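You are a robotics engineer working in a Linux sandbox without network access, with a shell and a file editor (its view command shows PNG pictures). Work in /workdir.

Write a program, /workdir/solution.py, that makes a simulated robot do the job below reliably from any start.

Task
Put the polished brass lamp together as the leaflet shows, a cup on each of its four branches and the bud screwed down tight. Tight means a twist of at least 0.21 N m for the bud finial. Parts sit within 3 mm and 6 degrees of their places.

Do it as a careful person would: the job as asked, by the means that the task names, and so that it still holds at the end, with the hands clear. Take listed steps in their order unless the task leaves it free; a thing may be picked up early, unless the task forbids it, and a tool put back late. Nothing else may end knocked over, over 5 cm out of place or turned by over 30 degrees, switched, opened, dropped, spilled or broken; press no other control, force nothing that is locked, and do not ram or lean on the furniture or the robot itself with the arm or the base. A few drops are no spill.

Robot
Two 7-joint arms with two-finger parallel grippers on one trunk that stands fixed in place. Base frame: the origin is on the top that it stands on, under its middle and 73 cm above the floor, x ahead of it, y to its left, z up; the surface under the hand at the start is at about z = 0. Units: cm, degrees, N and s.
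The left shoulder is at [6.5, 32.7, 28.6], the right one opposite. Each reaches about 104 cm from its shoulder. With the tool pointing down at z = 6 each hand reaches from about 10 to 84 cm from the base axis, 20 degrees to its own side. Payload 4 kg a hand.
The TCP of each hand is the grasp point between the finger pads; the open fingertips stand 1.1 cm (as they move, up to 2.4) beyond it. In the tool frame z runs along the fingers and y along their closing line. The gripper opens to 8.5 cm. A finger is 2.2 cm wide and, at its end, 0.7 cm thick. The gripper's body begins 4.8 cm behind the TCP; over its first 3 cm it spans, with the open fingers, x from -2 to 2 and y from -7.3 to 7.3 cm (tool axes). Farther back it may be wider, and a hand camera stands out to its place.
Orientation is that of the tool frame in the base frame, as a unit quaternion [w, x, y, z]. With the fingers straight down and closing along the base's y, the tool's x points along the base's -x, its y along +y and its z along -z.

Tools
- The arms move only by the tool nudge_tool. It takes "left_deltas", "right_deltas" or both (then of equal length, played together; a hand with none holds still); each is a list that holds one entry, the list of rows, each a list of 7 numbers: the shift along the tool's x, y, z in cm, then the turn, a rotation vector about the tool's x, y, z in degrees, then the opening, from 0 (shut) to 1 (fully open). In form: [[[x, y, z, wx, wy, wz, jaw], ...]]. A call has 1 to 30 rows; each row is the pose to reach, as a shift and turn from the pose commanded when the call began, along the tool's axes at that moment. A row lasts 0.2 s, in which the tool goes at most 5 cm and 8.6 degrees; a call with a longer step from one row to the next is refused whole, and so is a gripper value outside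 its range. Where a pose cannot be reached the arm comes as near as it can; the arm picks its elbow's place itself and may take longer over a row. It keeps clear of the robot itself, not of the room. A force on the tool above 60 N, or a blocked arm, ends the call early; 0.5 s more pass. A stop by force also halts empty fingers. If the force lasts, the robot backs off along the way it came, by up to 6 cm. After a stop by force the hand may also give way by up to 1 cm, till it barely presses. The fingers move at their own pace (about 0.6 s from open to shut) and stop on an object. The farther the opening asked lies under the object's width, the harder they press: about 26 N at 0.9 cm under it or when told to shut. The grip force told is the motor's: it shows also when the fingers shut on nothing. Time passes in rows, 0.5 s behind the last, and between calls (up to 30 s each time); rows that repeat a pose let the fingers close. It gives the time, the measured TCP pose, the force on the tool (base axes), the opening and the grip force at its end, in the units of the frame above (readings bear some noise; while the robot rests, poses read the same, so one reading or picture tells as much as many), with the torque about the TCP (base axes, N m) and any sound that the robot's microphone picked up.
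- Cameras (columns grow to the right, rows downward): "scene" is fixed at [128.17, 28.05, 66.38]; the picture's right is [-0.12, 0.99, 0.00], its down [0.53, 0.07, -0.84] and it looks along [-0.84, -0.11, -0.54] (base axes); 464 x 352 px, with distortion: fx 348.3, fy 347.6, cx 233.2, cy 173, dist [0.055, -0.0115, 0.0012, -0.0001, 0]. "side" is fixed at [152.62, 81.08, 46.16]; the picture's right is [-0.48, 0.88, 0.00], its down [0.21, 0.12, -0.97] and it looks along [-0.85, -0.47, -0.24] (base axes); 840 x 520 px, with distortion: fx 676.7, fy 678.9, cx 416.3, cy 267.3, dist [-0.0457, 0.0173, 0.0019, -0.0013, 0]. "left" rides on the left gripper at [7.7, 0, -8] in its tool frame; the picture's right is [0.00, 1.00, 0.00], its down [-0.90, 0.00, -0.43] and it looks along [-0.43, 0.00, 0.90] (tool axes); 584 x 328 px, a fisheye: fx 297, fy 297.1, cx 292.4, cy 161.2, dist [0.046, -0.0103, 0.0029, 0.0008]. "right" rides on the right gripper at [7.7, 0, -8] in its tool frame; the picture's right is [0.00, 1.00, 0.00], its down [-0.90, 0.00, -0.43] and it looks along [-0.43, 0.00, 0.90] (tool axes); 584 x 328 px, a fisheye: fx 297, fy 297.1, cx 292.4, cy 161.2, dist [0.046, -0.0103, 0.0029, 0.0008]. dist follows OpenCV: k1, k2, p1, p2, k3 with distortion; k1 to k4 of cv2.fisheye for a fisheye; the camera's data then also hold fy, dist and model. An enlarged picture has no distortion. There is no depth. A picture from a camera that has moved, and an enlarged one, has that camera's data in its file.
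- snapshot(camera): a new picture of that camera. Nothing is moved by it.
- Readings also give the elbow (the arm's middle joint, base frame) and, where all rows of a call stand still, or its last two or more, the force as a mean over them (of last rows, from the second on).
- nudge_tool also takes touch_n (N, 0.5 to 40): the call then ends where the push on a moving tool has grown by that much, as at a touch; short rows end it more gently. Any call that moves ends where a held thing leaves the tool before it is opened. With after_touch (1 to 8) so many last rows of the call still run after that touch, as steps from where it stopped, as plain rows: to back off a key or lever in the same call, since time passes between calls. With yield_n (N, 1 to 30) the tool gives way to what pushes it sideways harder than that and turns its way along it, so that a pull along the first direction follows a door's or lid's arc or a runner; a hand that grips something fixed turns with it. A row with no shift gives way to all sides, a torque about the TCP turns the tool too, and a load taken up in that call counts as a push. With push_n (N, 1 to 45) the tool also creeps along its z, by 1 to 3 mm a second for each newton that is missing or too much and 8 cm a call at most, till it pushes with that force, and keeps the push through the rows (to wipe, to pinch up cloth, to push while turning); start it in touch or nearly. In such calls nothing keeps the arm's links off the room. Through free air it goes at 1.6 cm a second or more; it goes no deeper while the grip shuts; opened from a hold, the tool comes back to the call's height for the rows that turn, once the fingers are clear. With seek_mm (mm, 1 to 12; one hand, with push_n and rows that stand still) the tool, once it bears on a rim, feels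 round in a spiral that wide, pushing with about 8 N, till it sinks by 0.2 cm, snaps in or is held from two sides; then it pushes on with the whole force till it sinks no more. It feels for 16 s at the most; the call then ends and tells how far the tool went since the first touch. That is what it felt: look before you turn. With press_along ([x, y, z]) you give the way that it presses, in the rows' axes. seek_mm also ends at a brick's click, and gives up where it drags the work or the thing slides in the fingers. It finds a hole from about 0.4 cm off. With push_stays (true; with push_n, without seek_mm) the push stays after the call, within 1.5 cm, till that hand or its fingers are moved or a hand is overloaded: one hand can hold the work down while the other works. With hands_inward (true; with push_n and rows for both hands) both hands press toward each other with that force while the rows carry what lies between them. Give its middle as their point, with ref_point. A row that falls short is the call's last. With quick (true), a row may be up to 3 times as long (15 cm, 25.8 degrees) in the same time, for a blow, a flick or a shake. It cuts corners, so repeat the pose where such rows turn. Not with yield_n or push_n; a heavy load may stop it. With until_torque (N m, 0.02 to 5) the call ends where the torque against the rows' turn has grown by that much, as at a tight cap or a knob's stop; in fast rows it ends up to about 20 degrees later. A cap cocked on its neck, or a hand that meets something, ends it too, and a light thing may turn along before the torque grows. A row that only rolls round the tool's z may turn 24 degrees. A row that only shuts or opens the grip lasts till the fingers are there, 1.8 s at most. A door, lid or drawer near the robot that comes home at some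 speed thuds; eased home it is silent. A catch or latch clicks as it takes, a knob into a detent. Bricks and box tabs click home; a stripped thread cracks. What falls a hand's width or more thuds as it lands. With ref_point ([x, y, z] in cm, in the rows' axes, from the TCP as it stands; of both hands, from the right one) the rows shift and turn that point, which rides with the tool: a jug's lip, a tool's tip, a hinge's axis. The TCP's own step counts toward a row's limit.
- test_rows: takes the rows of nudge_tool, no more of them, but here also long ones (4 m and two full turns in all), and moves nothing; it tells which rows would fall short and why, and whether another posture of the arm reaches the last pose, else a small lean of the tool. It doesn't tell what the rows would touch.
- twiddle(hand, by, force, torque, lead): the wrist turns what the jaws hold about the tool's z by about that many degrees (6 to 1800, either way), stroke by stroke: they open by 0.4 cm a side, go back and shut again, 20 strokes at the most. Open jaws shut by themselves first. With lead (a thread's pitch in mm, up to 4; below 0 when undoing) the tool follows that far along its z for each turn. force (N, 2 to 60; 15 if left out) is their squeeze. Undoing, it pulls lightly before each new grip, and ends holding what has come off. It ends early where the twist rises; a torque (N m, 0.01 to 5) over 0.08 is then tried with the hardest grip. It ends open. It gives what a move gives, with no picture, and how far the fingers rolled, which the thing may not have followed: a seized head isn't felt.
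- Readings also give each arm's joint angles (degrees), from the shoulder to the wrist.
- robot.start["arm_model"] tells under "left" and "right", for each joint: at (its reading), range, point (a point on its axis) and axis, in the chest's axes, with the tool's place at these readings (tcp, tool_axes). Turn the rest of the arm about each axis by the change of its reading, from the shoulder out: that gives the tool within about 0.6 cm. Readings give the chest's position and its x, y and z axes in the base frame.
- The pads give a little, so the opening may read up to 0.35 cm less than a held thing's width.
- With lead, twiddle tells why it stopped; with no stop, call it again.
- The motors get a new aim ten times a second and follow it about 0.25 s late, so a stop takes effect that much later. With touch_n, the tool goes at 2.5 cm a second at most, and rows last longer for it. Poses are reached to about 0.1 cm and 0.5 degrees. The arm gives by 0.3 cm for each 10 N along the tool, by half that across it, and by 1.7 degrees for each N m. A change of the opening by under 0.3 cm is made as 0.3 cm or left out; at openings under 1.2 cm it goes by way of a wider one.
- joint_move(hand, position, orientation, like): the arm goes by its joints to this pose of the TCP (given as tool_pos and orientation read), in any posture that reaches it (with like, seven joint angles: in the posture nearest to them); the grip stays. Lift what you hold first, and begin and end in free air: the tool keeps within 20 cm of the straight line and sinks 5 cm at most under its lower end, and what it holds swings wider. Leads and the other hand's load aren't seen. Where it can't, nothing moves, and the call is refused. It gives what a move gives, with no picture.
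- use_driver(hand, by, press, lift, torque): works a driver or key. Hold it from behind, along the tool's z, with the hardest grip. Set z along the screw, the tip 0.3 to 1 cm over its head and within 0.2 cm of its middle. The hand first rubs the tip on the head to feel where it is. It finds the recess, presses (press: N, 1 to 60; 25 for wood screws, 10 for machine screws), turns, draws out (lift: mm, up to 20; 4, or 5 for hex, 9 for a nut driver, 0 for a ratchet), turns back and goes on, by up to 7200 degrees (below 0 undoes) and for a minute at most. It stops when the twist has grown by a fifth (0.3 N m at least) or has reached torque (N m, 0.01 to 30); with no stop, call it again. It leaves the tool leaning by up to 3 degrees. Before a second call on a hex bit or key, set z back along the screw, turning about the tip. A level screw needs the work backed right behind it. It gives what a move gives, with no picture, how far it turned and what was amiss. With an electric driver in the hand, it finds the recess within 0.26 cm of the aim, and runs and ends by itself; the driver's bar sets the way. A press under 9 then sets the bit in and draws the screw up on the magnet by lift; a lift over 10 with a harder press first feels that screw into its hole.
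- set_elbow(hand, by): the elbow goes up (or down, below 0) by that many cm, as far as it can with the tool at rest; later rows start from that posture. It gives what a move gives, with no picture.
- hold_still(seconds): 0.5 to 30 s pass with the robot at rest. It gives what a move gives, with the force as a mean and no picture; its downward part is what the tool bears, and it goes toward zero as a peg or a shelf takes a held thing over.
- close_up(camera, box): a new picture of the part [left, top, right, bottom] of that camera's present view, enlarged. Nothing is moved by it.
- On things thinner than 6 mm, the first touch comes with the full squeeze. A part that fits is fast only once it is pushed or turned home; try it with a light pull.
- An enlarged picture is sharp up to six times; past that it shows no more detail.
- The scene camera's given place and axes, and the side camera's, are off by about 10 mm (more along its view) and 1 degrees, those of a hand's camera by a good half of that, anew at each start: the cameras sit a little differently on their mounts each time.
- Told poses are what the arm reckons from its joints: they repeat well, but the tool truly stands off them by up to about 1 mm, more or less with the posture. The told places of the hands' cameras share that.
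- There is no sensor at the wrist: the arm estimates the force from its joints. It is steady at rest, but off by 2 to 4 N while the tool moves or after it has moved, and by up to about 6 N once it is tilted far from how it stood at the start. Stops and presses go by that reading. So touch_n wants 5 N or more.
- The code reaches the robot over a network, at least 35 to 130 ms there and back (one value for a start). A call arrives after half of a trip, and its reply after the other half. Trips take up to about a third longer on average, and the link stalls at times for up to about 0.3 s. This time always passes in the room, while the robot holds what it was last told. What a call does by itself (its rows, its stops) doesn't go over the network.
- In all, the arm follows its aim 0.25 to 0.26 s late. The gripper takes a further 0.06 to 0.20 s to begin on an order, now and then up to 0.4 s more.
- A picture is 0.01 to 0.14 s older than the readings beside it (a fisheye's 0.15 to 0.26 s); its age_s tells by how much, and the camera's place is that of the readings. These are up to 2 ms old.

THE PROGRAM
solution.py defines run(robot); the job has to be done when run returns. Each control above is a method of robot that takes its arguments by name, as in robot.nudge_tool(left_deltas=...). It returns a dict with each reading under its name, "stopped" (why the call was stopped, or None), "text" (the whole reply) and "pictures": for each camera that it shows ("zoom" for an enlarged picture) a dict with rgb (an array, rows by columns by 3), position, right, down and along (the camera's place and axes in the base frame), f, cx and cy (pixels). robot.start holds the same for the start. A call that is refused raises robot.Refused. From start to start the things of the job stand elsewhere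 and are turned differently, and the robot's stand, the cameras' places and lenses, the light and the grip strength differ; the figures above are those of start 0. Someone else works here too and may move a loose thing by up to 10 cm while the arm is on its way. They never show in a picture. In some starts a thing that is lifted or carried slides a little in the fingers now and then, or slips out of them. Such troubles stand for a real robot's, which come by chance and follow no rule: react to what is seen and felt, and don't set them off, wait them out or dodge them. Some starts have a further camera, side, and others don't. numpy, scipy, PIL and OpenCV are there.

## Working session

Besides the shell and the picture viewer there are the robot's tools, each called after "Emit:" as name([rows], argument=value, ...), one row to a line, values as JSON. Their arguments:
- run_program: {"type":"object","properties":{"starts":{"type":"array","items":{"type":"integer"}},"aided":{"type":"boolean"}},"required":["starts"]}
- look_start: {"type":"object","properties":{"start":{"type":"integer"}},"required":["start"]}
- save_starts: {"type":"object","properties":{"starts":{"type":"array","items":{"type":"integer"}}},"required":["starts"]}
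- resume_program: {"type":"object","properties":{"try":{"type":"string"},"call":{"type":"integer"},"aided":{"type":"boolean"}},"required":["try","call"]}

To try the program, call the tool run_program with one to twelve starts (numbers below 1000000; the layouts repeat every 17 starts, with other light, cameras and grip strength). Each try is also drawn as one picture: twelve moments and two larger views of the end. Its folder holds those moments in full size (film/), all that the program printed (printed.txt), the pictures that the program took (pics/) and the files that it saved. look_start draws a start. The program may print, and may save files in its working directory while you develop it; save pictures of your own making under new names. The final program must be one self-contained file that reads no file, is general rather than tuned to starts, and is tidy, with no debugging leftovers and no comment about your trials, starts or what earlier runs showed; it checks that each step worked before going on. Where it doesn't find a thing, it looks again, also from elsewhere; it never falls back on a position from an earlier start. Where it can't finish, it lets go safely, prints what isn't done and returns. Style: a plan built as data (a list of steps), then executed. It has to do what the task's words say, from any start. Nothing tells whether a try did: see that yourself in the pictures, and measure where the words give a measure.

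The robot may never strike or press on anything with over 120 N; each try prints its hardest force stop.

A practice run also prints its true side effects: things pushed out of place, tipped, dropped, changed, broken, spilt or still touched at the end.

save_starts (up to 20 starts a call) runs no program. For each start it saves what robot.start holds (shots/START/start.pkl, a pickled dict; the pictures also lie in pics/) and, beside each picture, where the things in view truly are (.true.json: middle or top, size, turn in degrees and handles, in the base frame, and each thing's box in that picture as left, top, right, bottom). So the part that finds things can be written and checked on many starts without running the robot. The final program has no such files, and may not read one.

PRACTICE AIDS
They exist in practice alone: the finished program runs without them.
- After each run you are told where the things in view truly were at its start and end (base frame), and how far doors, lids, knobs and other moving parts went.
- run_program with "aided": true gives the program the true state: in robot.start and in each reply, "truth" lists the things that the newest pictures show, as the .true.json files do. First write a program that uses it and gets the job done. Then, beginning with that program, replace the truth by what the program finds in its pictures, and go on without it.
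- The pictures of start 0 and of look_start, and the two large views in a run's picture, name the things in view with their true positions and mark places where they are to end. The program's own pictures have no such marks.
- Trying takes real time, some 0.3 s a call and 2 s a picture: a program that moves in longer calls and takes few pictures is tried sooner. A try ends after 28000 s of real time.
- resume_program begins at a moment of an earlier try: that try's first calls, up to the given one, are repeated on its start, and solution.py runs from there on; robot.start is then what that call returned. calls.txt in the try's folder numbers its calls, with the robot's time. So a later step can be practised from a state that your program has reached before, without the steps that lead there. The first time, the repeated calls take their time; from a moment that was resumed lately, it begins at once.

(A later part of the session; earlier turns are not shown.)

```bash
cd /workdir; ls; wc -l src/*.py; cat w/build.sh; cat w/e11.py
```

```text
pics
runs
shots
solution.py
src
start0
w
    91 src/a_base.py
   177 src/b_shapes.py
    70 src/c_parts.py
   179 src/d_vision.py
   141 src/e_room.py
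    78 src/explib.py
   155 src/f_arm.py
   181 src/g_hand.py
   191 src/h_find.py
   174 src/i_survey.py
   268 src/j_plan.py
   223 src/k_skills.py
   183 src/l_job.py
  2111 total
#!/bin/bash
# build.sh [experiment file]: development build with logging; build.sh final: the final program
cd /workdir
if [ "$1" == final ]; then cat src/[a-z]_*.py | grep -v '#DEV$' > solution.py; else cat src/[a-z]_*.py w/devtail.py $1 > solution.py; fi
python -c "import ast;ast.parse(open('/workdir/solution.py').read())" && wc -l solution.py
def hook2(hand,bud):
    # how the torque grows when the bud is turned on by hand
    robot=hand.robot; key=hand.side+'_wrist_torque'
    log('   open torque',robot.hold_still(seconds=1)[key]); hand.set_fingers(0); log('   shut torque',robot.hold_still(seconds=1)[key])
    for k in range(5):
        ok=hand.glide([hand.aim@turn(a*Z) for a in (.5,1,1.5,2)],until_torque=.4); log('   torque',robot.hold_still(seconds=1)[key],'j7',hand.posture[6])
        if not ok: break
def run(robot): devrun(robot)
```

```bash
cd /workdir; cat src/a_base.py src/b_shapes.py src/c_parts.py
```

```text
"""Put the branched brass lamp together, in the order of its leaflet.

The parts are found by fitting their shapes to the pictures of the hand cameras. Each is gripped in a way that
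also suits its seat (if need be after standing it up or passing it to the other hand), measured in the fingers,
lowered by touch, and looked at again before the next step begins. Units: cm, degrees, N.
"""
from dataclasses import dataclass, field, replace
from functools import cache, lru_cache
from itertools import islice, product

import cv2
import numpy as np
from scipy.optimize import linear_sum_assignment
from scipy.sparse.csgraph import dijkstra
from scipy.spatial.distance import cdist
from scipy.spatial.transform import Rotation

X, Y, Z = np.eye(3)


class Trouble(Exception):
    """A step did not work out; the message says how."""


# ---------------------------------------------------------------------------------------------------- poses

def unit(v):
    v = np.asarray(v, float)
    return v / np.maximum(np.linalg.norm(v, axis=-1, keepdims=True), 1e-9)


def frame(axes=np.eye(3), origin=(0, 0, 0)):
    pose = np.eye(4)
    pose[:3, :3], pose[:3, 3] = axes, origin
    return pose


def shift(v):
    return frame(origin=v)


def turn(vector):
    """The pose that turns by a rotation vector."""
    return frame(cv2.Rodrigues(np.radians(np.asarray(vector, float)))[0])


def twist(x):
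    """The pose of a shift and a rotation vector."""
    return shift(x[:3]) @ turn(x[3:6])


def untwist(pose):
    return np.r_[pose[:3, 3], Rotation.from_matrix(pose[:3, :3]).as_rotvec(degrees=True)]


def inverse(pose):
    return frame(pose[:3, :3].T, -pose[:3, :3].T @ pose[:3, 3])


def apply(pose, points):
    return np.asarray(points, float) @ pose[:3, :3].T + pose[:3, 3]


def angle(a, b):
    return np.degrees(np.arccos(np.clip(np.sum(unit(a) * unit(b), axis=-1), -1, 1)))


def apart(a, b):
    """The distance and the angle between two poses."""
    x = untwist(inverse(a) @ b)
    return np.linalg.norm(x[:3]), np.linalg.norm(x[3:])


def close(a, b, distance, degrees):
    return bool(np.all(np.less_equal(apart(a, b), (distance, degrees))))


def tipped(pose, axis, about=(0, 0, 0)):
    """The pose turned the shortest way, about a point of its own, till its z runs along the axis."""
    pivot = apply(pose, about)
    vector = unit(np.cross(pose[:3, 2], axis)) * angle(pose[:3, 2], axis)
    return shift(pivot) @ turn(vector) @ shift(-pivot) @ pose


def between(a, b, step, degrees):
    """Poses on the straight way from a (left out) to b."""
    x = untwist(inverse(a) @ b)
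    count = int(max(np.linalg.norm(x[:3]) / step, np.linalg.norm(x[3:]) / degrees)) + 1
    return [a @ twist(x * k / count) for k in range(1, count + 1)]


# --------------------------------------------------------------------------------------------------- shapes

class Outline:
    """A counter-clockwise polygon with a table of the signed distances to it."""

    def __init__(self, corners):
        self.corners = np.array(corners, float)
        self.sides = np.roll(self.corners, -1, axis=0) - self.corners
        self.normals = unit(self.sides[:, ::-1] * (1, -1))
        size = np.ptp(self.corners, axis=0)
        self.cell = np.clip(size.max() / 400, 0.02, 0.1)
        self.low = self.corners.min(0) - 3
        filled = np.zeros(((size[::-1] + 6) / self.cell).astype(int), np.uint8)
        cv2.fillPoly(filled, [np.int32((self.corners - self.low) / self.cell * 16)], 1, shift=4)
        self.table = (cv2.distanceTransform(1 - filled, cv2.DIST_L2, 5)
                      - cv2.distanceTransform(filled, cv2.DIST_L2, 5) + 0.5) * self.cell

    def distance(self, a, b):
        a, b = (a - self.low[0]) / self.cell + 0.5, (b - self.low[1]) / self.cell + 0.5
        i, j = np.clip(a, 0, self.table.shape[1] - 1), np.clip(b, 0, self.table.shape[0] - 1)
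        return self.table[j.astype(int), i.astype(int)] + np.maximum(abs(a - i), abs(b - j)) * self.cell

    def walk(self, step):
        """Evenly spaced points of the rim, and the side that each lies on."""
        counts = np.ceil(np.linalg.norm(self.sides, axis=1) / step).astype(int)
        side = np.repeat(np.arange(len(counts)), counts)
        share = np.concatenate([(np.arange(n) + 0.5) / n for n in counts])
        return self.corners[side] + share[:, None] * self.sides[side], side


class Piece:
    """A simple solid. Its creases are rows of a point, the tangent and the normals of the two faces."""

    def place(self, pose, skin, creases, brass):
        self.pose, self.back, self.brass = pose, inverse(pose), brass
        self.skin, self.creases = apply(pose, skin), creases
        self.middle = (skin.min(0) + skin.max(0)) / 2
        self.radius = np.linalg.norm(skin - self.middle, axis=1).max() + 0.2

    def distance(self, points):
        return self.own_distance(apply(self.back, points))

    def contours(self, eye):
        return np.zeros((0, 4, 3))

    def edges(self, eye):
        """Edges that face the eye: point, tangent, outward direction, and whether the solid ends there."""
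        eye = apply(self.back, eye)
        facing = np.einsum("nkj,nj->nk", self.creases[:, 2:], eye - self.creases[:, 0]) > 0
        contours = self.contours(eye)
        rows = np.concatenate([self.creases[facing.any(1)], contours])
        rim = np.r_[~facing.all(1)[facing.any(1)], np.ones(len(contours), bool)]
        axes = self.pose[:3, :3].T
        return apply(self.pose, rows[:, 0]), rows[:, 1] @ axes, unit(rows[:, 2] + rows[:, 3]) @ axes, rim

    def hides(self, points, eye, margin):
        """Which of the points lie behind this piece as seen from the eye."""
        points, eye = apply(self.back, points), apply(self.back, eye)
        rays = unit(eye - points)
        nearest = np.sum((self.middle - points) * rays, axis=1)
        half = np.sqrt(np.maximum(self.radius ** 2 - np.sum((self.middle - points) ** 2, axis=1) + nearest ** 2, 0))
        first, last = np.maximum(nearest - half, 0.1), np.minimum(nearest + half, np.linalg.norm(eye - points, axis=1))
        hidden = last > first
        reach = first[hidden, None] + (last - first)[hidden, None] * np.linspace(0, 1, 32) ** 1.3
        probes = points[hidden, None] + reach[..., None] * rays[hidden, None]
        hidden[hidden] = self.own_distance(probes).min(1) < margin
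        return hidden


class Lathe(Piece):
    """A turned solid about z; its profile is a list of (radius, height) from the bottom outward and up."""

    def __init__(self, profile, pose=np.eye(4), step=0.22, brass=True):
        self.profile = Outline(profile)
        self.section = Outline([(r or -2, z) for r, z in profile])
        self.line, self.side = self.profile.walk(step)
        on_face = self.line[:, 0] > 0
        self.line, self.side = self.line[on_face], self.side[on_face]
        normals, creases = self.profile.normals, []
        for (r, z), before, after in zip(profile, np.roll(normals, 1, axis=0), normals):
            if r > 0 and before @ after < 0.8:
                out = self.spokes(r, step)
                creases.append(np.stack([r * out + z * Z, np.cross(Z, out), before[0] * out + before[1] * Z,
                                         after[0] * out + after[1] * Z], axis=1))
        skin = np.concatenate([r * self.spokes(r, step) + z * Z for r, z in [*self.line, *profile]])
        self.place(pose, skin, np.concatenate(creases), brass)

    @staticmethod
    def spokes(radius, step):
        a = np.linspace(0, 2 * np.pi, max(12, int(2 * np.pi * radius / step)), endpoint=False)
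        return np.c_[np.cos(a), np.sin(a), 0 * a]

    def own_distance(self, p):
        return self.section.distance(np.hypot(p[..., 0], p[..., 1]), p[..., 2])

    def contours(self, eye):
        (r, z), (nr, nz) = self.line.T, self.profile.normals[self.side].T
        with np.errstate(divide="ignore", invalid="ignore"):
            cosine = (nr * r - nz * (eye[2] - z)) / (nr * np.hypot(eye[0], eye[1]))
        keep = np.tile(np.flatnonzero((abs(cosine) < 0.98) & (nr > 0)), 2)
        a = np.arctan2(eye[1], eye[0]) + np.arccos(cosine[keep]) * np.repeat([1, -1], len(keep) // 2)
        out = np.c_[np.cos(a), np.sin(a), 0 * a]
        r, z, nr, nz = (v[keep, None] for v in (r, z, nr, nz))
        return np.stack([r * out + z * Z, nr * Z - nz * out, nr * out + nz * Z, nr * out + nz * Z], axis=1)


class Prism(Piece):
    """A counter-clockwise polygon in x and z, drawn out evenly to both sides along y."""

    def __init__(self, corners, thickness, pose=np.eye(4), step=0.22, brass=True):
        self.section, self.half = Outline(corners), thickness / 2
        line, side = self.section.walk(step)
        rim, along, out, corner, normal = (np.insert(v, 1, 0, axis=1) for v in (
            line, unit(self.section.sides[side]), self.section.normals[side], self.section.corners,
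            self.section.normals))
        creases = [np.stack([rim + s * self.half * Y, along, out, 0 * out + s * Y], axis=1) for s in (1, -1)]
        depths = np.linspace(-self.half, self.half, int(thickness / step) + 2)
        sharp = np.sum(normal * np.roll(normal, 1, axis=0), axis=1) < 0.6
        creases += [np.stack([corner + y * Y, 0 * corner + Y, normal, np.roll(normal, 1, axis=0)], axis=1)[sharp]
                    for y in depths[1:-1]]
        grid = np.array(list(product(np.arange(corner[:, 0].min(), corner[:, 0].max(), step), [0],
                                     np.arange(corner[:, 2].min(), corner[:, 2].max(), step))))
        face = grid[self.section.distance(grid[:, 0], grid[:, 2]) < 0]
        skin = [np.r_[rim, corner] + y * Y for y in depths] + [face + self.half * Y, face - self.half * Y]
        self.place(pose, np.concatenate(skin), np.concatenate(creases), brass)

    def own_distance(self, p):
        return np.maximum(self.section.distance(p[..., 0], p[..., 2]), abs(p[..., 1]) - self.half)


def block(low, high, **options):
    (x0, y0, z0), (x1, y1, z1) = low, high
    return Prism([(x0, z0), (x1, z0), (x1, z1), (x0, z1)], y1 - y0, shift((y0 + y1) / 2 * Y), **options)


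class Marks:
    """Straight edges that can be seen from one side only."""

    def __init__(self, segments, side, count=5):
        starts, ends = np.array(segments, float).transpose(1, 0, 2)[:, :, None]
        self.points = (starts + (ends - starts) * np.linspace(0.15, 0.85, count)[:, None]).reshape(-1, 3)
        self.tangents, self.side, self.brass = np.repeat(unit(ends - starts)[:, 0], count, axis=0), side, False

    def edges(self, eye):
        seen = (eye - self.points) @ self.side > 0
        return self.points[seen], self.tangents[seen], np.tile(self.side, (seen.sum(), 1)), ~seen[seen]


class Shape:
    """A rigid thing made of pieces, with marks on it such as the rims of sockets."""

    def __init__(self, name, *pieces, marks=()):
        self.name, self.pieces, self.marks = name, pieces, marks
        self.skin = np.concatenate([piece.skin for piece in pieces])
        self.corners = np.array(list(product(*zip(self.skin.min(0), self.skin.max(0)))))
        self.middle = self.corners.mean(0)
        self.radius = np.linalg.norm(self.skin - self.middle, axis=1).max()
        self.height = self.skin[:, 2].max()

    def distance(self, points):
        return np.min([piece.distance(points) for piece in self.pieces], axis=0)

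    def hides(self, points, eye, margin):
        return np.any([piece.hides(points, eye, margin) for piece in self.pieces], axis=0)

    def edges(self, eye):
        """Visible edges: point, tangent, outward direction, and whether brass ends there."""
        found = []
        for piece in [*self.pieces, *self.marks]:
            points, tangents, out, rim = piece.edges(eye)
            found.append((points, tangents, out, rim & piece.brass))
        points, tangents, out, rim = map(np.concatenate, zip(*found))
        lifted = points + 2 * max(piece.section.cell for piece in self.pieces) * out
        seen = (self.distance(lifted) > 0) & ~self.hides(lifted, eye, 0)
        return points[seen], tangents[seen], out[seen], rim[seen]


# ---------------------------------------------------------------------------------------------------- parts

BORE = 0.45
SOCKET_RADIUS = 1.9
PIN = np.array([7.3, 0, 2.4])       # where a cup sits, from the top of the branch's tenon


def bored(*outside):
    return Lathe([(BORE, 0), *outside, (BORE, outside[-1][1])])


def socket(pose):
    corners = apply(pose, [(0.525, 0.425, 0), (-0.525, 0.425, 0), (-0.525, -0.425, 0), (0.525, -0.425, 0)])
    return Marks(list(zip(corners, np.roll(corners, 1, axis=0))), Z)


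FOOT = Shape(
    "foot",
    Lathe([(0, 0), (6.78, 0), (6.77, 0.7), (6.11, 1.05), (6.08, 1.37), (4.98, 2.4), (2.4, 3.28), (1.44, 4.35),
           (1.87, 4.8), (1.9, 5.4), (0, 5.4)], step=0.35),
    Lathe([(0, 5.4), (0.395, 5.4), (0.395, 20.02), (0.3, 20.2), (0, 20.2)], step=0.3, brass=False))
STOUT = Shape("stout stem", bored((1.7, 0), (1.7, 0.4), (1.26, 0.7), (2.1, 1.45), (2.1, 2.7), (1.15, 3.4), (1.6, 3.7), (1.6, 4)))
HUB = Shape("hub", bored((2.7, 0), (2.9, 0.3), (2.9, 2.2)),
            marks=[socket(turn(90 * k * Z) @ shift((SOCKET_RADIUS, 0, 2.2))) for k in range(4)])
SLIM = Shape("slim stem", bored((1.2, 0), (1.2, 0.4), (0.8, 0.7), (0.8, 2), (1.15, 2.3), (0.8, 2.6), (1.3, 3.3), (1.3, 4.6),
                                (1.1, 5)))
DISH = Shape("dish", bored((1.6, 0), (3.1, 0.25), (4.3, 1.28), (3.1, 0.5), (1.1, 0.3), (1.1, 2.4)))
BUD = Shape("bud", Lathe([(0, 0), (1.1, 0), (1.1, 0.3), (1.5, 0.6), (1.5, 1.8), (0.8, 2.3), (1.15, 3.1), (0.62, 4.1),
                          (0.13, 5.2), (0, 5.2)]))
CUP = Shape(
    "cup",
    Lathe([(0, 0), (1.2, 0), (1.2, 0.2), (0.66, 0.5), (0.66, 1.2), (2.1, 1.8), (2.2, 2.8), (2, 2.8), (1.9, 2),
           (0.38, 1.4), (0, 1.4)]),
    Lathe([(0, 1.4), (0.36, 1.4), (0.12, 2.7), (0, 2.7)], brass=False))
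BRANCH = Shape(
    "branch",
    Prism([(-0.36, -1.7), (0.36, -1.7), (0.51, -1.52), (0.51, 0), (-0.51, 0), (-0.51, -1.52)], 0.8),
    Prism([(-0.46, 0), (0.47, 0), (0.54, 0.66), (1.03, 1.26), (1.92, 1.42), (2.85, 0.81), (3.77, -0.21), (5.02, -0.77),
           (6.45, -0.53), (7.42, 0.54), (7.65, 2.05), (6.94, 2.05), (6.76, 0.84), (6.11, 0.13), (5.14, 0), (4.22, 0.44),
           (3.6, 1.15), (4.38, 1.93), (4.55, 3.26), (3.23, 2.99), (2.58, 1.95), (2.11, 2.25), (0.61, 2.02), (-0.29, 1.04)],
          0.7),
    Lathe([(0, 1.9), (0.42, 1.9), (0.89, 2.19), (0.89, 2.4), (0.28, 2.4), (0.28, 3.18), (0.17, 3.4), (0, 3.4)],
          shift(PIN[0] * X)))
KIT = [STOUT, HUB, SLIM, DISH, BUD, *[BRANCH] * 4, *[CUP] * 4]
LYING = {STOUT: 90, HUB: 90, SLIM: 88, DISH: 25, BUD: 106, CUP: 62}      # the tilt of a part that has fallen over

# The pale sides of the open fingers' pads, in the tool's frame.
PADS = Marks([np.multiply(segment, (1, side, 1)) for side in (1, -1) for segment in (
    [(1.1, 4.43, -2.65), (1.1, 4.43, 0.65)], [(1.1, 4.95, -2.65), (1.1, 4.95, 0.65)],
    [(1.1, 4.43, -2.65), (1.1, 4.95, -2.65)], [(1, 4.43, 0.92), (1, 4.95, 0.92)])], X, 8)


def fingertip(width):
    """How far the fingertips stand beyond the TCP; they swing forward as they close."""
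    return np.sqrt(5.715 ** 2 - (width / 2 - 0.49) ** 2) - 3.25


@lru_cache(maxsize=64)
def fingers(width):
    """Both fingers with their links, in the tool's frame."""
    y, tip = width / 2, fingertip(width)
    knuckle = (5.7 + 0.141 * width, -5.5 - 0.36 * width)
    pad = [(y, tip), (y, tip - 3.8), (y + 1.3, tip - 3.8), (y + 1.3, tip - 1.1), (y + 1.15, tip - 0.65),
           (y + 0.7, tip - 0.65), (y + 0.7, tip)]
    links = [(y + 0.1, tip - 3.8), (y + 0.1, tip - 4.9), (0.7, -8.4), (knuckle[0] - 1, knuckle[1] - 0.8), knuckle,
             (y + 2.75, tip - 4.4), (y + 1.3, tip - 3.5)]
    return Shape("fingers", *(Prism(corners, thickness, turn(side * Z), step=0.6, brass=False)
                              for side in (90, -90) for corners, thickness in ((pad, 2.2), (links, 3.2))))
```

```bash
cd /workdir; cat src/d_vision.py src/e_room.py
```

```text
# --------------------------------------------------------------------------------------------------- seeing

def ramp(x, zero, one):
    return np.clip((x - zero) / (one - zero), 0, 1)


def tints(rgb):
    """Brightness, and the logarithms of green over red and of blue over green."""
    logs = np.log(cv2.GaussianBlur(rgb.astype(np.float32), (0, 0), 0.8) + 6)
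    return np.exp(logs[..., 0]) - 6, logs[..., 1] - logs[..., 0], logs[..., 2] - logs[..., 1]


def brassy(rgb):
    """How much each pixel looks like brass: poor in blue, or a glint, or mirroring the red board."""
    red, green, blue = tints(rgb)
    glint = ramp(red, 238, 250) * ramp(green, -0.1, -0.05)
    mirror = ramp(green, -0.65, -0.85) * ramp(blue, -0.2, -0.35)
    return np.maximum(ramp(blue, -0.48, -0.66), np.maximum(glint, mirror))


def stitched(pictures, f=540, size=(1020, 780)):
    """One wide picture out of enlarged ones that were taken from the same place."""
    rgb, centre = np.zeros((*size[::-1], 3), np.uint8), np.array(size) / 2
    for p in pictures:
        scale = f / p["f"]
        warp = np.c_[np.eye(2) * scale, centre - 0.5 - (np.array([p["cx"], p["cy"]]) - 0.5) * scale]
        cv2.warpAffine(p["rgb"], warp, size, rgb, cv2.INTER_CUBIC, cv2.BORDER_TRANSPARENT)
    return dict(pictures[0], rgb=rgb, f=f, cx=centre[0], cy=centre[1])


def told_camera(picture):
    axes = np.column_stack([picture[k] for k in ("right", "down", "along")])
    return frame(Rotation.from_matrix(axes).as_matrix(), picture["position"])


class View:
    """An undistorted picture of a hand's camera, whose pose is the told one times the correction of its mount."""

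    def __init__(self, picture, hand):
        self.told, self.hand, self.width = told_camera(picture), hand, round(hand.width, 1)
        self.rgb, self.f = picture["rgb"], picture["f"]
        self.centre = np.array([picture["cx"], picture["cy"]]) - 0.5
        self.size = np.array(self.rgb.shape[1::-1])
        logs = np.log(self.rgb.astype(np.float32) + 16)
        layers = [(logs.mean(2) - 2.7) * 88, (logs[..., 1] - logs[..., 0] + 2) * 88,
                  (logs[..., 2] - logs[..., 1] + 2.3) * 88, brassy(self.rgb) * 255]
        self.levels = [cv2.GaussianBlur(np.clip(np.dstack(layers), 0, 255).astype(np.uint8), (0, 0), 0.8)]
        for _ in range(3):
            self.levels.append(cv2.pyrDown(self.levels[-1]))

    @property
    def pose(self):
        return self.told @ self.hand.mount

    @property
    def tool(self):
        return self.told @ inverse(self.hand.camera)

    @property
    def fingers(self):
        """The fingers' shape, and their pose in the camera's frame."""
        return fingers(self.width), inverse(self.hand.camera @ self.hand.mount)

    def project(self, points):
        """Pixels of points that are given in the camera's frame."""
        return points[..., :2] / np.maximum(points[..., 2:], 1e-3) * self.f + self.centre

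    def pixels(self, points):
        return self.project(apply(inverse(self.pose), points))

    def holds(self, pixels, border=0):
        return np.all((pixels >= border) & (pixels <= self.size - 1 - border), axis=-1)

    def sample(self, pixels, level=0):
        return cv2.remap(self.levels[level], (pixels / 2 ** level).astype(np.float32), None, cv2.INTER_LINEAR,
                         borderMode=cv2.BORDER_REPLICATE).astype(np.float32)


class Probe:
    """Short lines across a shape's expected edges in one view, and the picture's edges along them."""

    def __init__(self, view, shape, relative, reach, screens=()):
        eye = inverse(relative)[:3, 3]
        points, tangents, out, rim = shape.edges(eye)
        at = view.project(apply(relative, points))
        keep = view.holds(at, 4)
        for other, pose in screens:
            there = inverse(pose) @ relative
            keep[keep] = ~other.hides(apply(there, points[keep] + 0.1 * out[keep]), apply(there, eye), 0.05)
        keep &= abs(np.sum(tangents * unit(eye - points), axis=1)) < 0.95
        self.view, self.points, self.count = view, points[keep], int(keep.sum())
        if not self.count:
            return
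        at, rim = at[keep], rim[keep, None]
        along = unit(view.project(apply(relative, self.points + 0.02 * tangents[keep])) - at)
        self.across = along[:, ::-1] * (1, -1)
        outward = view.project(apply(relative, self.points + 0.02 * out[keep])) - at
        self.across *= np.where(np.sum(outward * self.across, axis=1) < 0, -1, 1)[:, None]
        self.at, self.pixel = at, np.median(apply(relative, self.points)[:, 2]) / view.f
        level = int(np.clip(np.log2(max(reach / 12, 0.022) / self.pixel + 1e-9) + 0.3, 0, 3))
        self.grain = self.pixel * 2 ** level
        half = int(reach / self.grain) + 4
        steps = np.arange(-half, half + 1.0)
        lines = at[:, None] + steps[:, None] * self.across[:, None] * 2 ** level
        left, middle, right = (view.sample(lines + s * along[:, None] * 2 ** level, level) for s in (-1.5, 0, 1.5))
        colour = (left + middle + right) / 3
        slope = np.linalg.norm(colour[:, 2:, :3] - colour[:, :-2, :3], axis=2)
        askew = np.linalg.norm(left[:, 1:-1, :3] - right[:, 1:-1, :3], axis=2)
        before, here, after = slope[:, 1:-3], slope[:, 2:-2], slope[:, 3:-1]
        peak = (here > before) & (here >= after)
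        bend = np.where(peak, before - 2 * here + after, -1)
        self.offsets = (steps[3:-3] + 0.5 * peak * (before - after) / bend) * self.grain
        strength = np.maximum(here - askew[:, 2:-2], 0) ** 2
        inside, outside = colour[:, 1:-5, 3] / 255, colour[:, 5:-1, 3] / 255
        fitting = np.where(rim, np.clip(0.6 + 0.6 * (inside - outside), 0.05, 1), 0.7)
        self.weights = peak * strength / (strength + 8 ** 2) * fitting

    def moved(self, relative):
        """How far each edge point goes along its line when the shape takes this pose."""
        return np.sum((self.view.project(apply(relative, self.points)) - self.at) * self.across, axis=1) * self.pixel

    def match(self, moved, spread):
        """For each line the likely place of its edge, and how well the picture bears it out."""
        likely = self.weights * np.exp(-0.5 * ((self.offsets - moved[:, None]) / max(spread, 0.8 * self.grain)) ** 2)
        sharp = likely ** 2
        return np.sum(sharp * self.offsets, axis=1) / (sharp.sum(1) + 1e-12), likely.max(1)


def adjust(sights, leeway, reaches):
    """Fit unknowns x, about 0 within the leeway, so that the edges of shapes meet those in pictures.

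    sights(x) lists (view, shape, its pose in the camera's frame, things that may hide it). Gives x and the
    mean support of the edges, from 0 to 1.
    """
    leeway = np.asarray(leeway, float)
    x, support = np.zeros(len(leeway)), 0.0
    for reach in reaches:
        probes = [Probe(view, shape, relative, reach, screens) for view, shape, relative, screens in sights(x)]
        used = [k for k, probe in enumerate(probes) if probe.count]
        if sum(probe.count for probe in probes) < 12:
            return x, 0.0
        varied = [sights(x + 1e-3 * e) for e in np.eye(len(x))]
        slopes = [np.column_stack([probes[k].moved(v[k][2]) / 1e-3 for v in varied]) for k in used]
        step = np.zeros(len(x))
        for spread in reach * np.array([0.6, 0.45, 0.33, 0.25, 0.2, 0.2]):
            normal, pull, supports = np.diag(leeway ** -2), -x * leeway ** -2, []
            for k, slope in zip(used, slopes):
                place, trust = probes[k].match(slope @ step, spread)
                weight = trust / (trust + 0.25) / (3 * max(spread, probes[k].grain)) ** 2
                normal, pull = normal + (slope.T * weight) @ slope, pull + slope.T @ (weight * place)
                supports.append(trust)
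            step = np.linalg.solve(normal, pull)
        x, support = x + step, np.concatenate(supports).mean()
    return x, support


COARSE, NEAR, FINE = (0.6, 0.45, 0.3, 0.2, 0.12), (0.3, 0.2, 0.12), (0.15, 0.1)
LOOSE = (1, 1, 1, 20, 20, 20)
SEEN = 0.25     # the support from which a thing counts as being where it was fitted


def fit(views, shape, pose, leeway=LOOSE, reaches=COARSE, screens=(), axes=np.eye(3)):
    """The pose near this one at which the shape suits the views best, and the support for it.

    The leeway is that of shifts along the axes and of turns about them, through the shape's middle.
    """
    pivot = frame(axes, apply(pose, shape.middle))
    rest, backs = inverse(pivot) @ pose, [inverse(view.pose) for view in views]
    hiding = [[view.fingers, *((thing.shape, back @ thing.pose) for thing in screens)]
              for view, back in zip(views, backs)]

    def sights(x):
        place = pivot @ twist(x) @ rest
        return [(view, shape, back @ place, hide) for view, back, hide in zip(views, backs, hiding)]

    x, support = adjust(sights, leeway, reaches)
    return pivot @ twist(x) @ rest, support


# ----------------------------------------------------------------------------------------------------- room

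GRAZE = 0.12      # how near the fingers may come to the table or a board


def dull(kind, *sizes, **options):
    return kind(*sizes, **{"step": 1.0, "brass": False, **options})


POST = Shape(
    "post",
    dull(Lathe, [(0, 0), (5, 0), (5, 5), (3.7, 5), (3.7, 10), (0, 10)]),
    dull(block, (-11.9, -3.5, 9.7), (7.3, 3.5, 12)),
    dull(Lathe, [(0, 0), (1.6, 0), (1.6, 90), (0, 90)], shift((-0.5, 0, 11)) @ turn(-14 * Y), step=2))
ARM_BASE = Shape(
    "arm base",
    dull(Lathe, [(0, 0), (4.8, 0), (4.8, 16), (6.8, 22), (6.8, 34), (0, 36)]),
    dull(block, (-7.5, -2.8, 0), (0, 2.8, 13)))
PARTS_BOARD = Shape("parts board", dull(block, (-13, -14, 0), (13, 14, 0.8)))
BRANCH_BOARD = Shape("branch board", dull(block, (-8.5, -13, 0), (8.5, 13, 0.8)),
                     dull(block, (-5.6, -11.5, 0.8), (-1.9, 11.5, 2.6), step=0.6))
LEAFLET = Shape("leaflet", dull(Prism, [(0, 0), (19.3, 0), (15.25, 26.4)], 42))


@dataclass(eq=False)
class Thing:
    """A shape in the room, the berth that the robot gives it, and the parts that have been put on it."""
    shape: Shape
    pose: np.ndarray
    berth: float = 0.25
    riders: list = field(default_factory=list)
    sure: bool = True       # seen well enough to plan a grip on it

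    def move(self, pose):
        for rider in self.riders:
            rider.move(pose @ inverse(self.pose) @ rider.pose)
        self.pose = pose

    @property
    def middle(self):
        return apply(self.pose, self.shape.middle)

    def distance(self, points):
        return self.shape.distance(apply(inverse(self.pose), points))

    @property
    def bounds(self):
        corners = apply(self.pose, self.shape.corners)
        return corners.min(0), corners.max(0)


@dataclass
class Balls:
    """An obstacle made of spheres, as rows of x, y, z and radius."""
    rows: np.ndarray
    berth: float

    def distance(self, points):
        return np.min(cdist(points, self.rows[:, :3]) - self.rows[:, 3], axis=1)

    @property
    def bounds(self):
        return (self.rows[:, :3] - self.rows[:, 3:]).min(0), (self.rows[:, :3] + self.rows[:, 3:]).max(0)


class Scene:
    """What is known to stand on the table. Until it has been looked over, the hands stay above a high floor."""

    def __init__(self):
        self.stand = [Thing(POST, np.eye(4), 0.5), *(Thing(ARM_BASE, shift((6, y, 0)), 0.5) for y in (33, -33))]
        self.fixtures, self.lamp, self.loose = [], [], []
        self.floor, self.table = 29, None

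    def ground(self, points):
        """The height of the table, or of the board, at each point."""
        level = np.atleast_2d(points) * (1, 1, 0) + 0.4 * Z
        return 0.8 * np.any([0 * level[:, 0], *(thing.distance(level) < 0 for thing in self.fixtures
                                               if thing.shape is not LEAFLET)], axis=0)

    def rested(self, shape, pose):
        """The pose set straight, if the part all but stands upright, and down on what is under it."""
        if shape is not BRANCH and angle(pose[:3, 2], Z) < 6:
            pose = tipped(pose, Z, shape.middle)
        skin = apply(pose, shape.skin)
        gap = np.percentile(skin[:, 2] - self.ground(skin), 0.2)
        return shift(-gap * Z) @ pose if abs(gap) < 0.4 else pose

    def things(self, *without):
        return [thing for thing in self.stand + self.fixtures + self.lamp + self.loose if thing not in without]


def placed(poses, spheres):
    """Spheres that ride on each of many poses."""
    centres = spheres[:, :3] @ np.swapaxes(poses[..., :3, :3], -1, -2) + poses[..., None, :3, 3]
    return np.concatenate([centres, np.broadcast_to(spheres[:, 3:], (*centres.shape[:-1], 1))], axis=-1)


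def clearance(spheres, obstacles, floor, enough=2.0):
    """For each set of spheres, what is left of its distance to the floor or to an obstacle's berth."""
    flat = spheres.reshape(-1, 4)
    gaps = np.minimum(flat[:, 2] - flat[:, 3] - floor, enough)
    reach = flat[:, 3] + enough
    lows, highs = (flat[:, :3].T - reach).copy(), (flat[:, :3].T + reach).copy()
    for obstacle in obstacles:
        low, high = obstacle.bounds + obstacle.berth * np.array([[-1], [1]])
        near = np.flatnonzero((lows[0] < high[0]) & (highs[0] > low[0]) & (lows[1] < high[1]) & (highs[1] > low[1])
                              & (lows[2] < high[2]) & (highs[2] > low[2]))
        if len(near):
            gaps[near] = np.minimum(gaps[near], obstacle.distance(flat[near, :3]) - flat[near, 3] - obstacle.berth)
    return gaps.reshape(spheres.shape[:-1]).min(-1)


def chain(start, end, radius, count):
    return np.c_[np.linspace(start, end, count), np.full(count, radius)]


@lru_cache(maxsize=128)
def hand_spheres(width):
    """The fingers, the gripper, its camera and the wrist, in the tool's frame."""
    y, tip = width / 2, fingertip(width)
    rim = [(0, 0), (0.7, 0), (0, 0.7), (1.15, 0.65), *product((0, 1.3), (1.4, 2.1, 2.9, 3.7))]
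    knuckle = (4.5 + 0.141 * width, -5.3 - 0.36 * width)
    finger = [[(x, y + out, tip - back, 0) for x in (-1.1, -0.37, 0.37, 1.1) for out, back in rim]]
    for x in (-0.5, 0.5):
        finger += [chain((x, y + 1.5, tip - 4.8), (x, *knuckle), 1.4, 3), [(x, 1.2 + y / 2, -6.3, 1.4)]]
    finger = np.concatenate(finger)
    return np.concatenate([
        finger, finger * (1, -1, 1, 1),
        *(chain((x, -2.4, -5.9), (x, 2.4, -5.9), 1.1, 5) for x in (-1, 0, 1)),
        chain((0, 0, -10.6), (0, 0, -15), 3.9, 3), chain((0, 0, -18), (0, 0, -26), 4.7, 4), [(0, 0, -31, 5.8)],
        chain((-3.8, 0, -9), (-3.8, 0, -10.5), 1.9, 2), chain((4.5, 0, -11.5), (7.6, 0, -9.2), 2.2, 3),
        chain((5.3, -3, -14), (5.3, 3, -14), 2.3, 3)])


@lru_cache(maxsize=16)
def part_spheres(shape):
    """A thinned-out skin, for checking where a carried part passes."""
    _, first = np.unique(np.round(shape.skin / 0.7), axis=0, return_index=True)
    return np.c_[shape.skin[first], np.zeros(len(first))]
```

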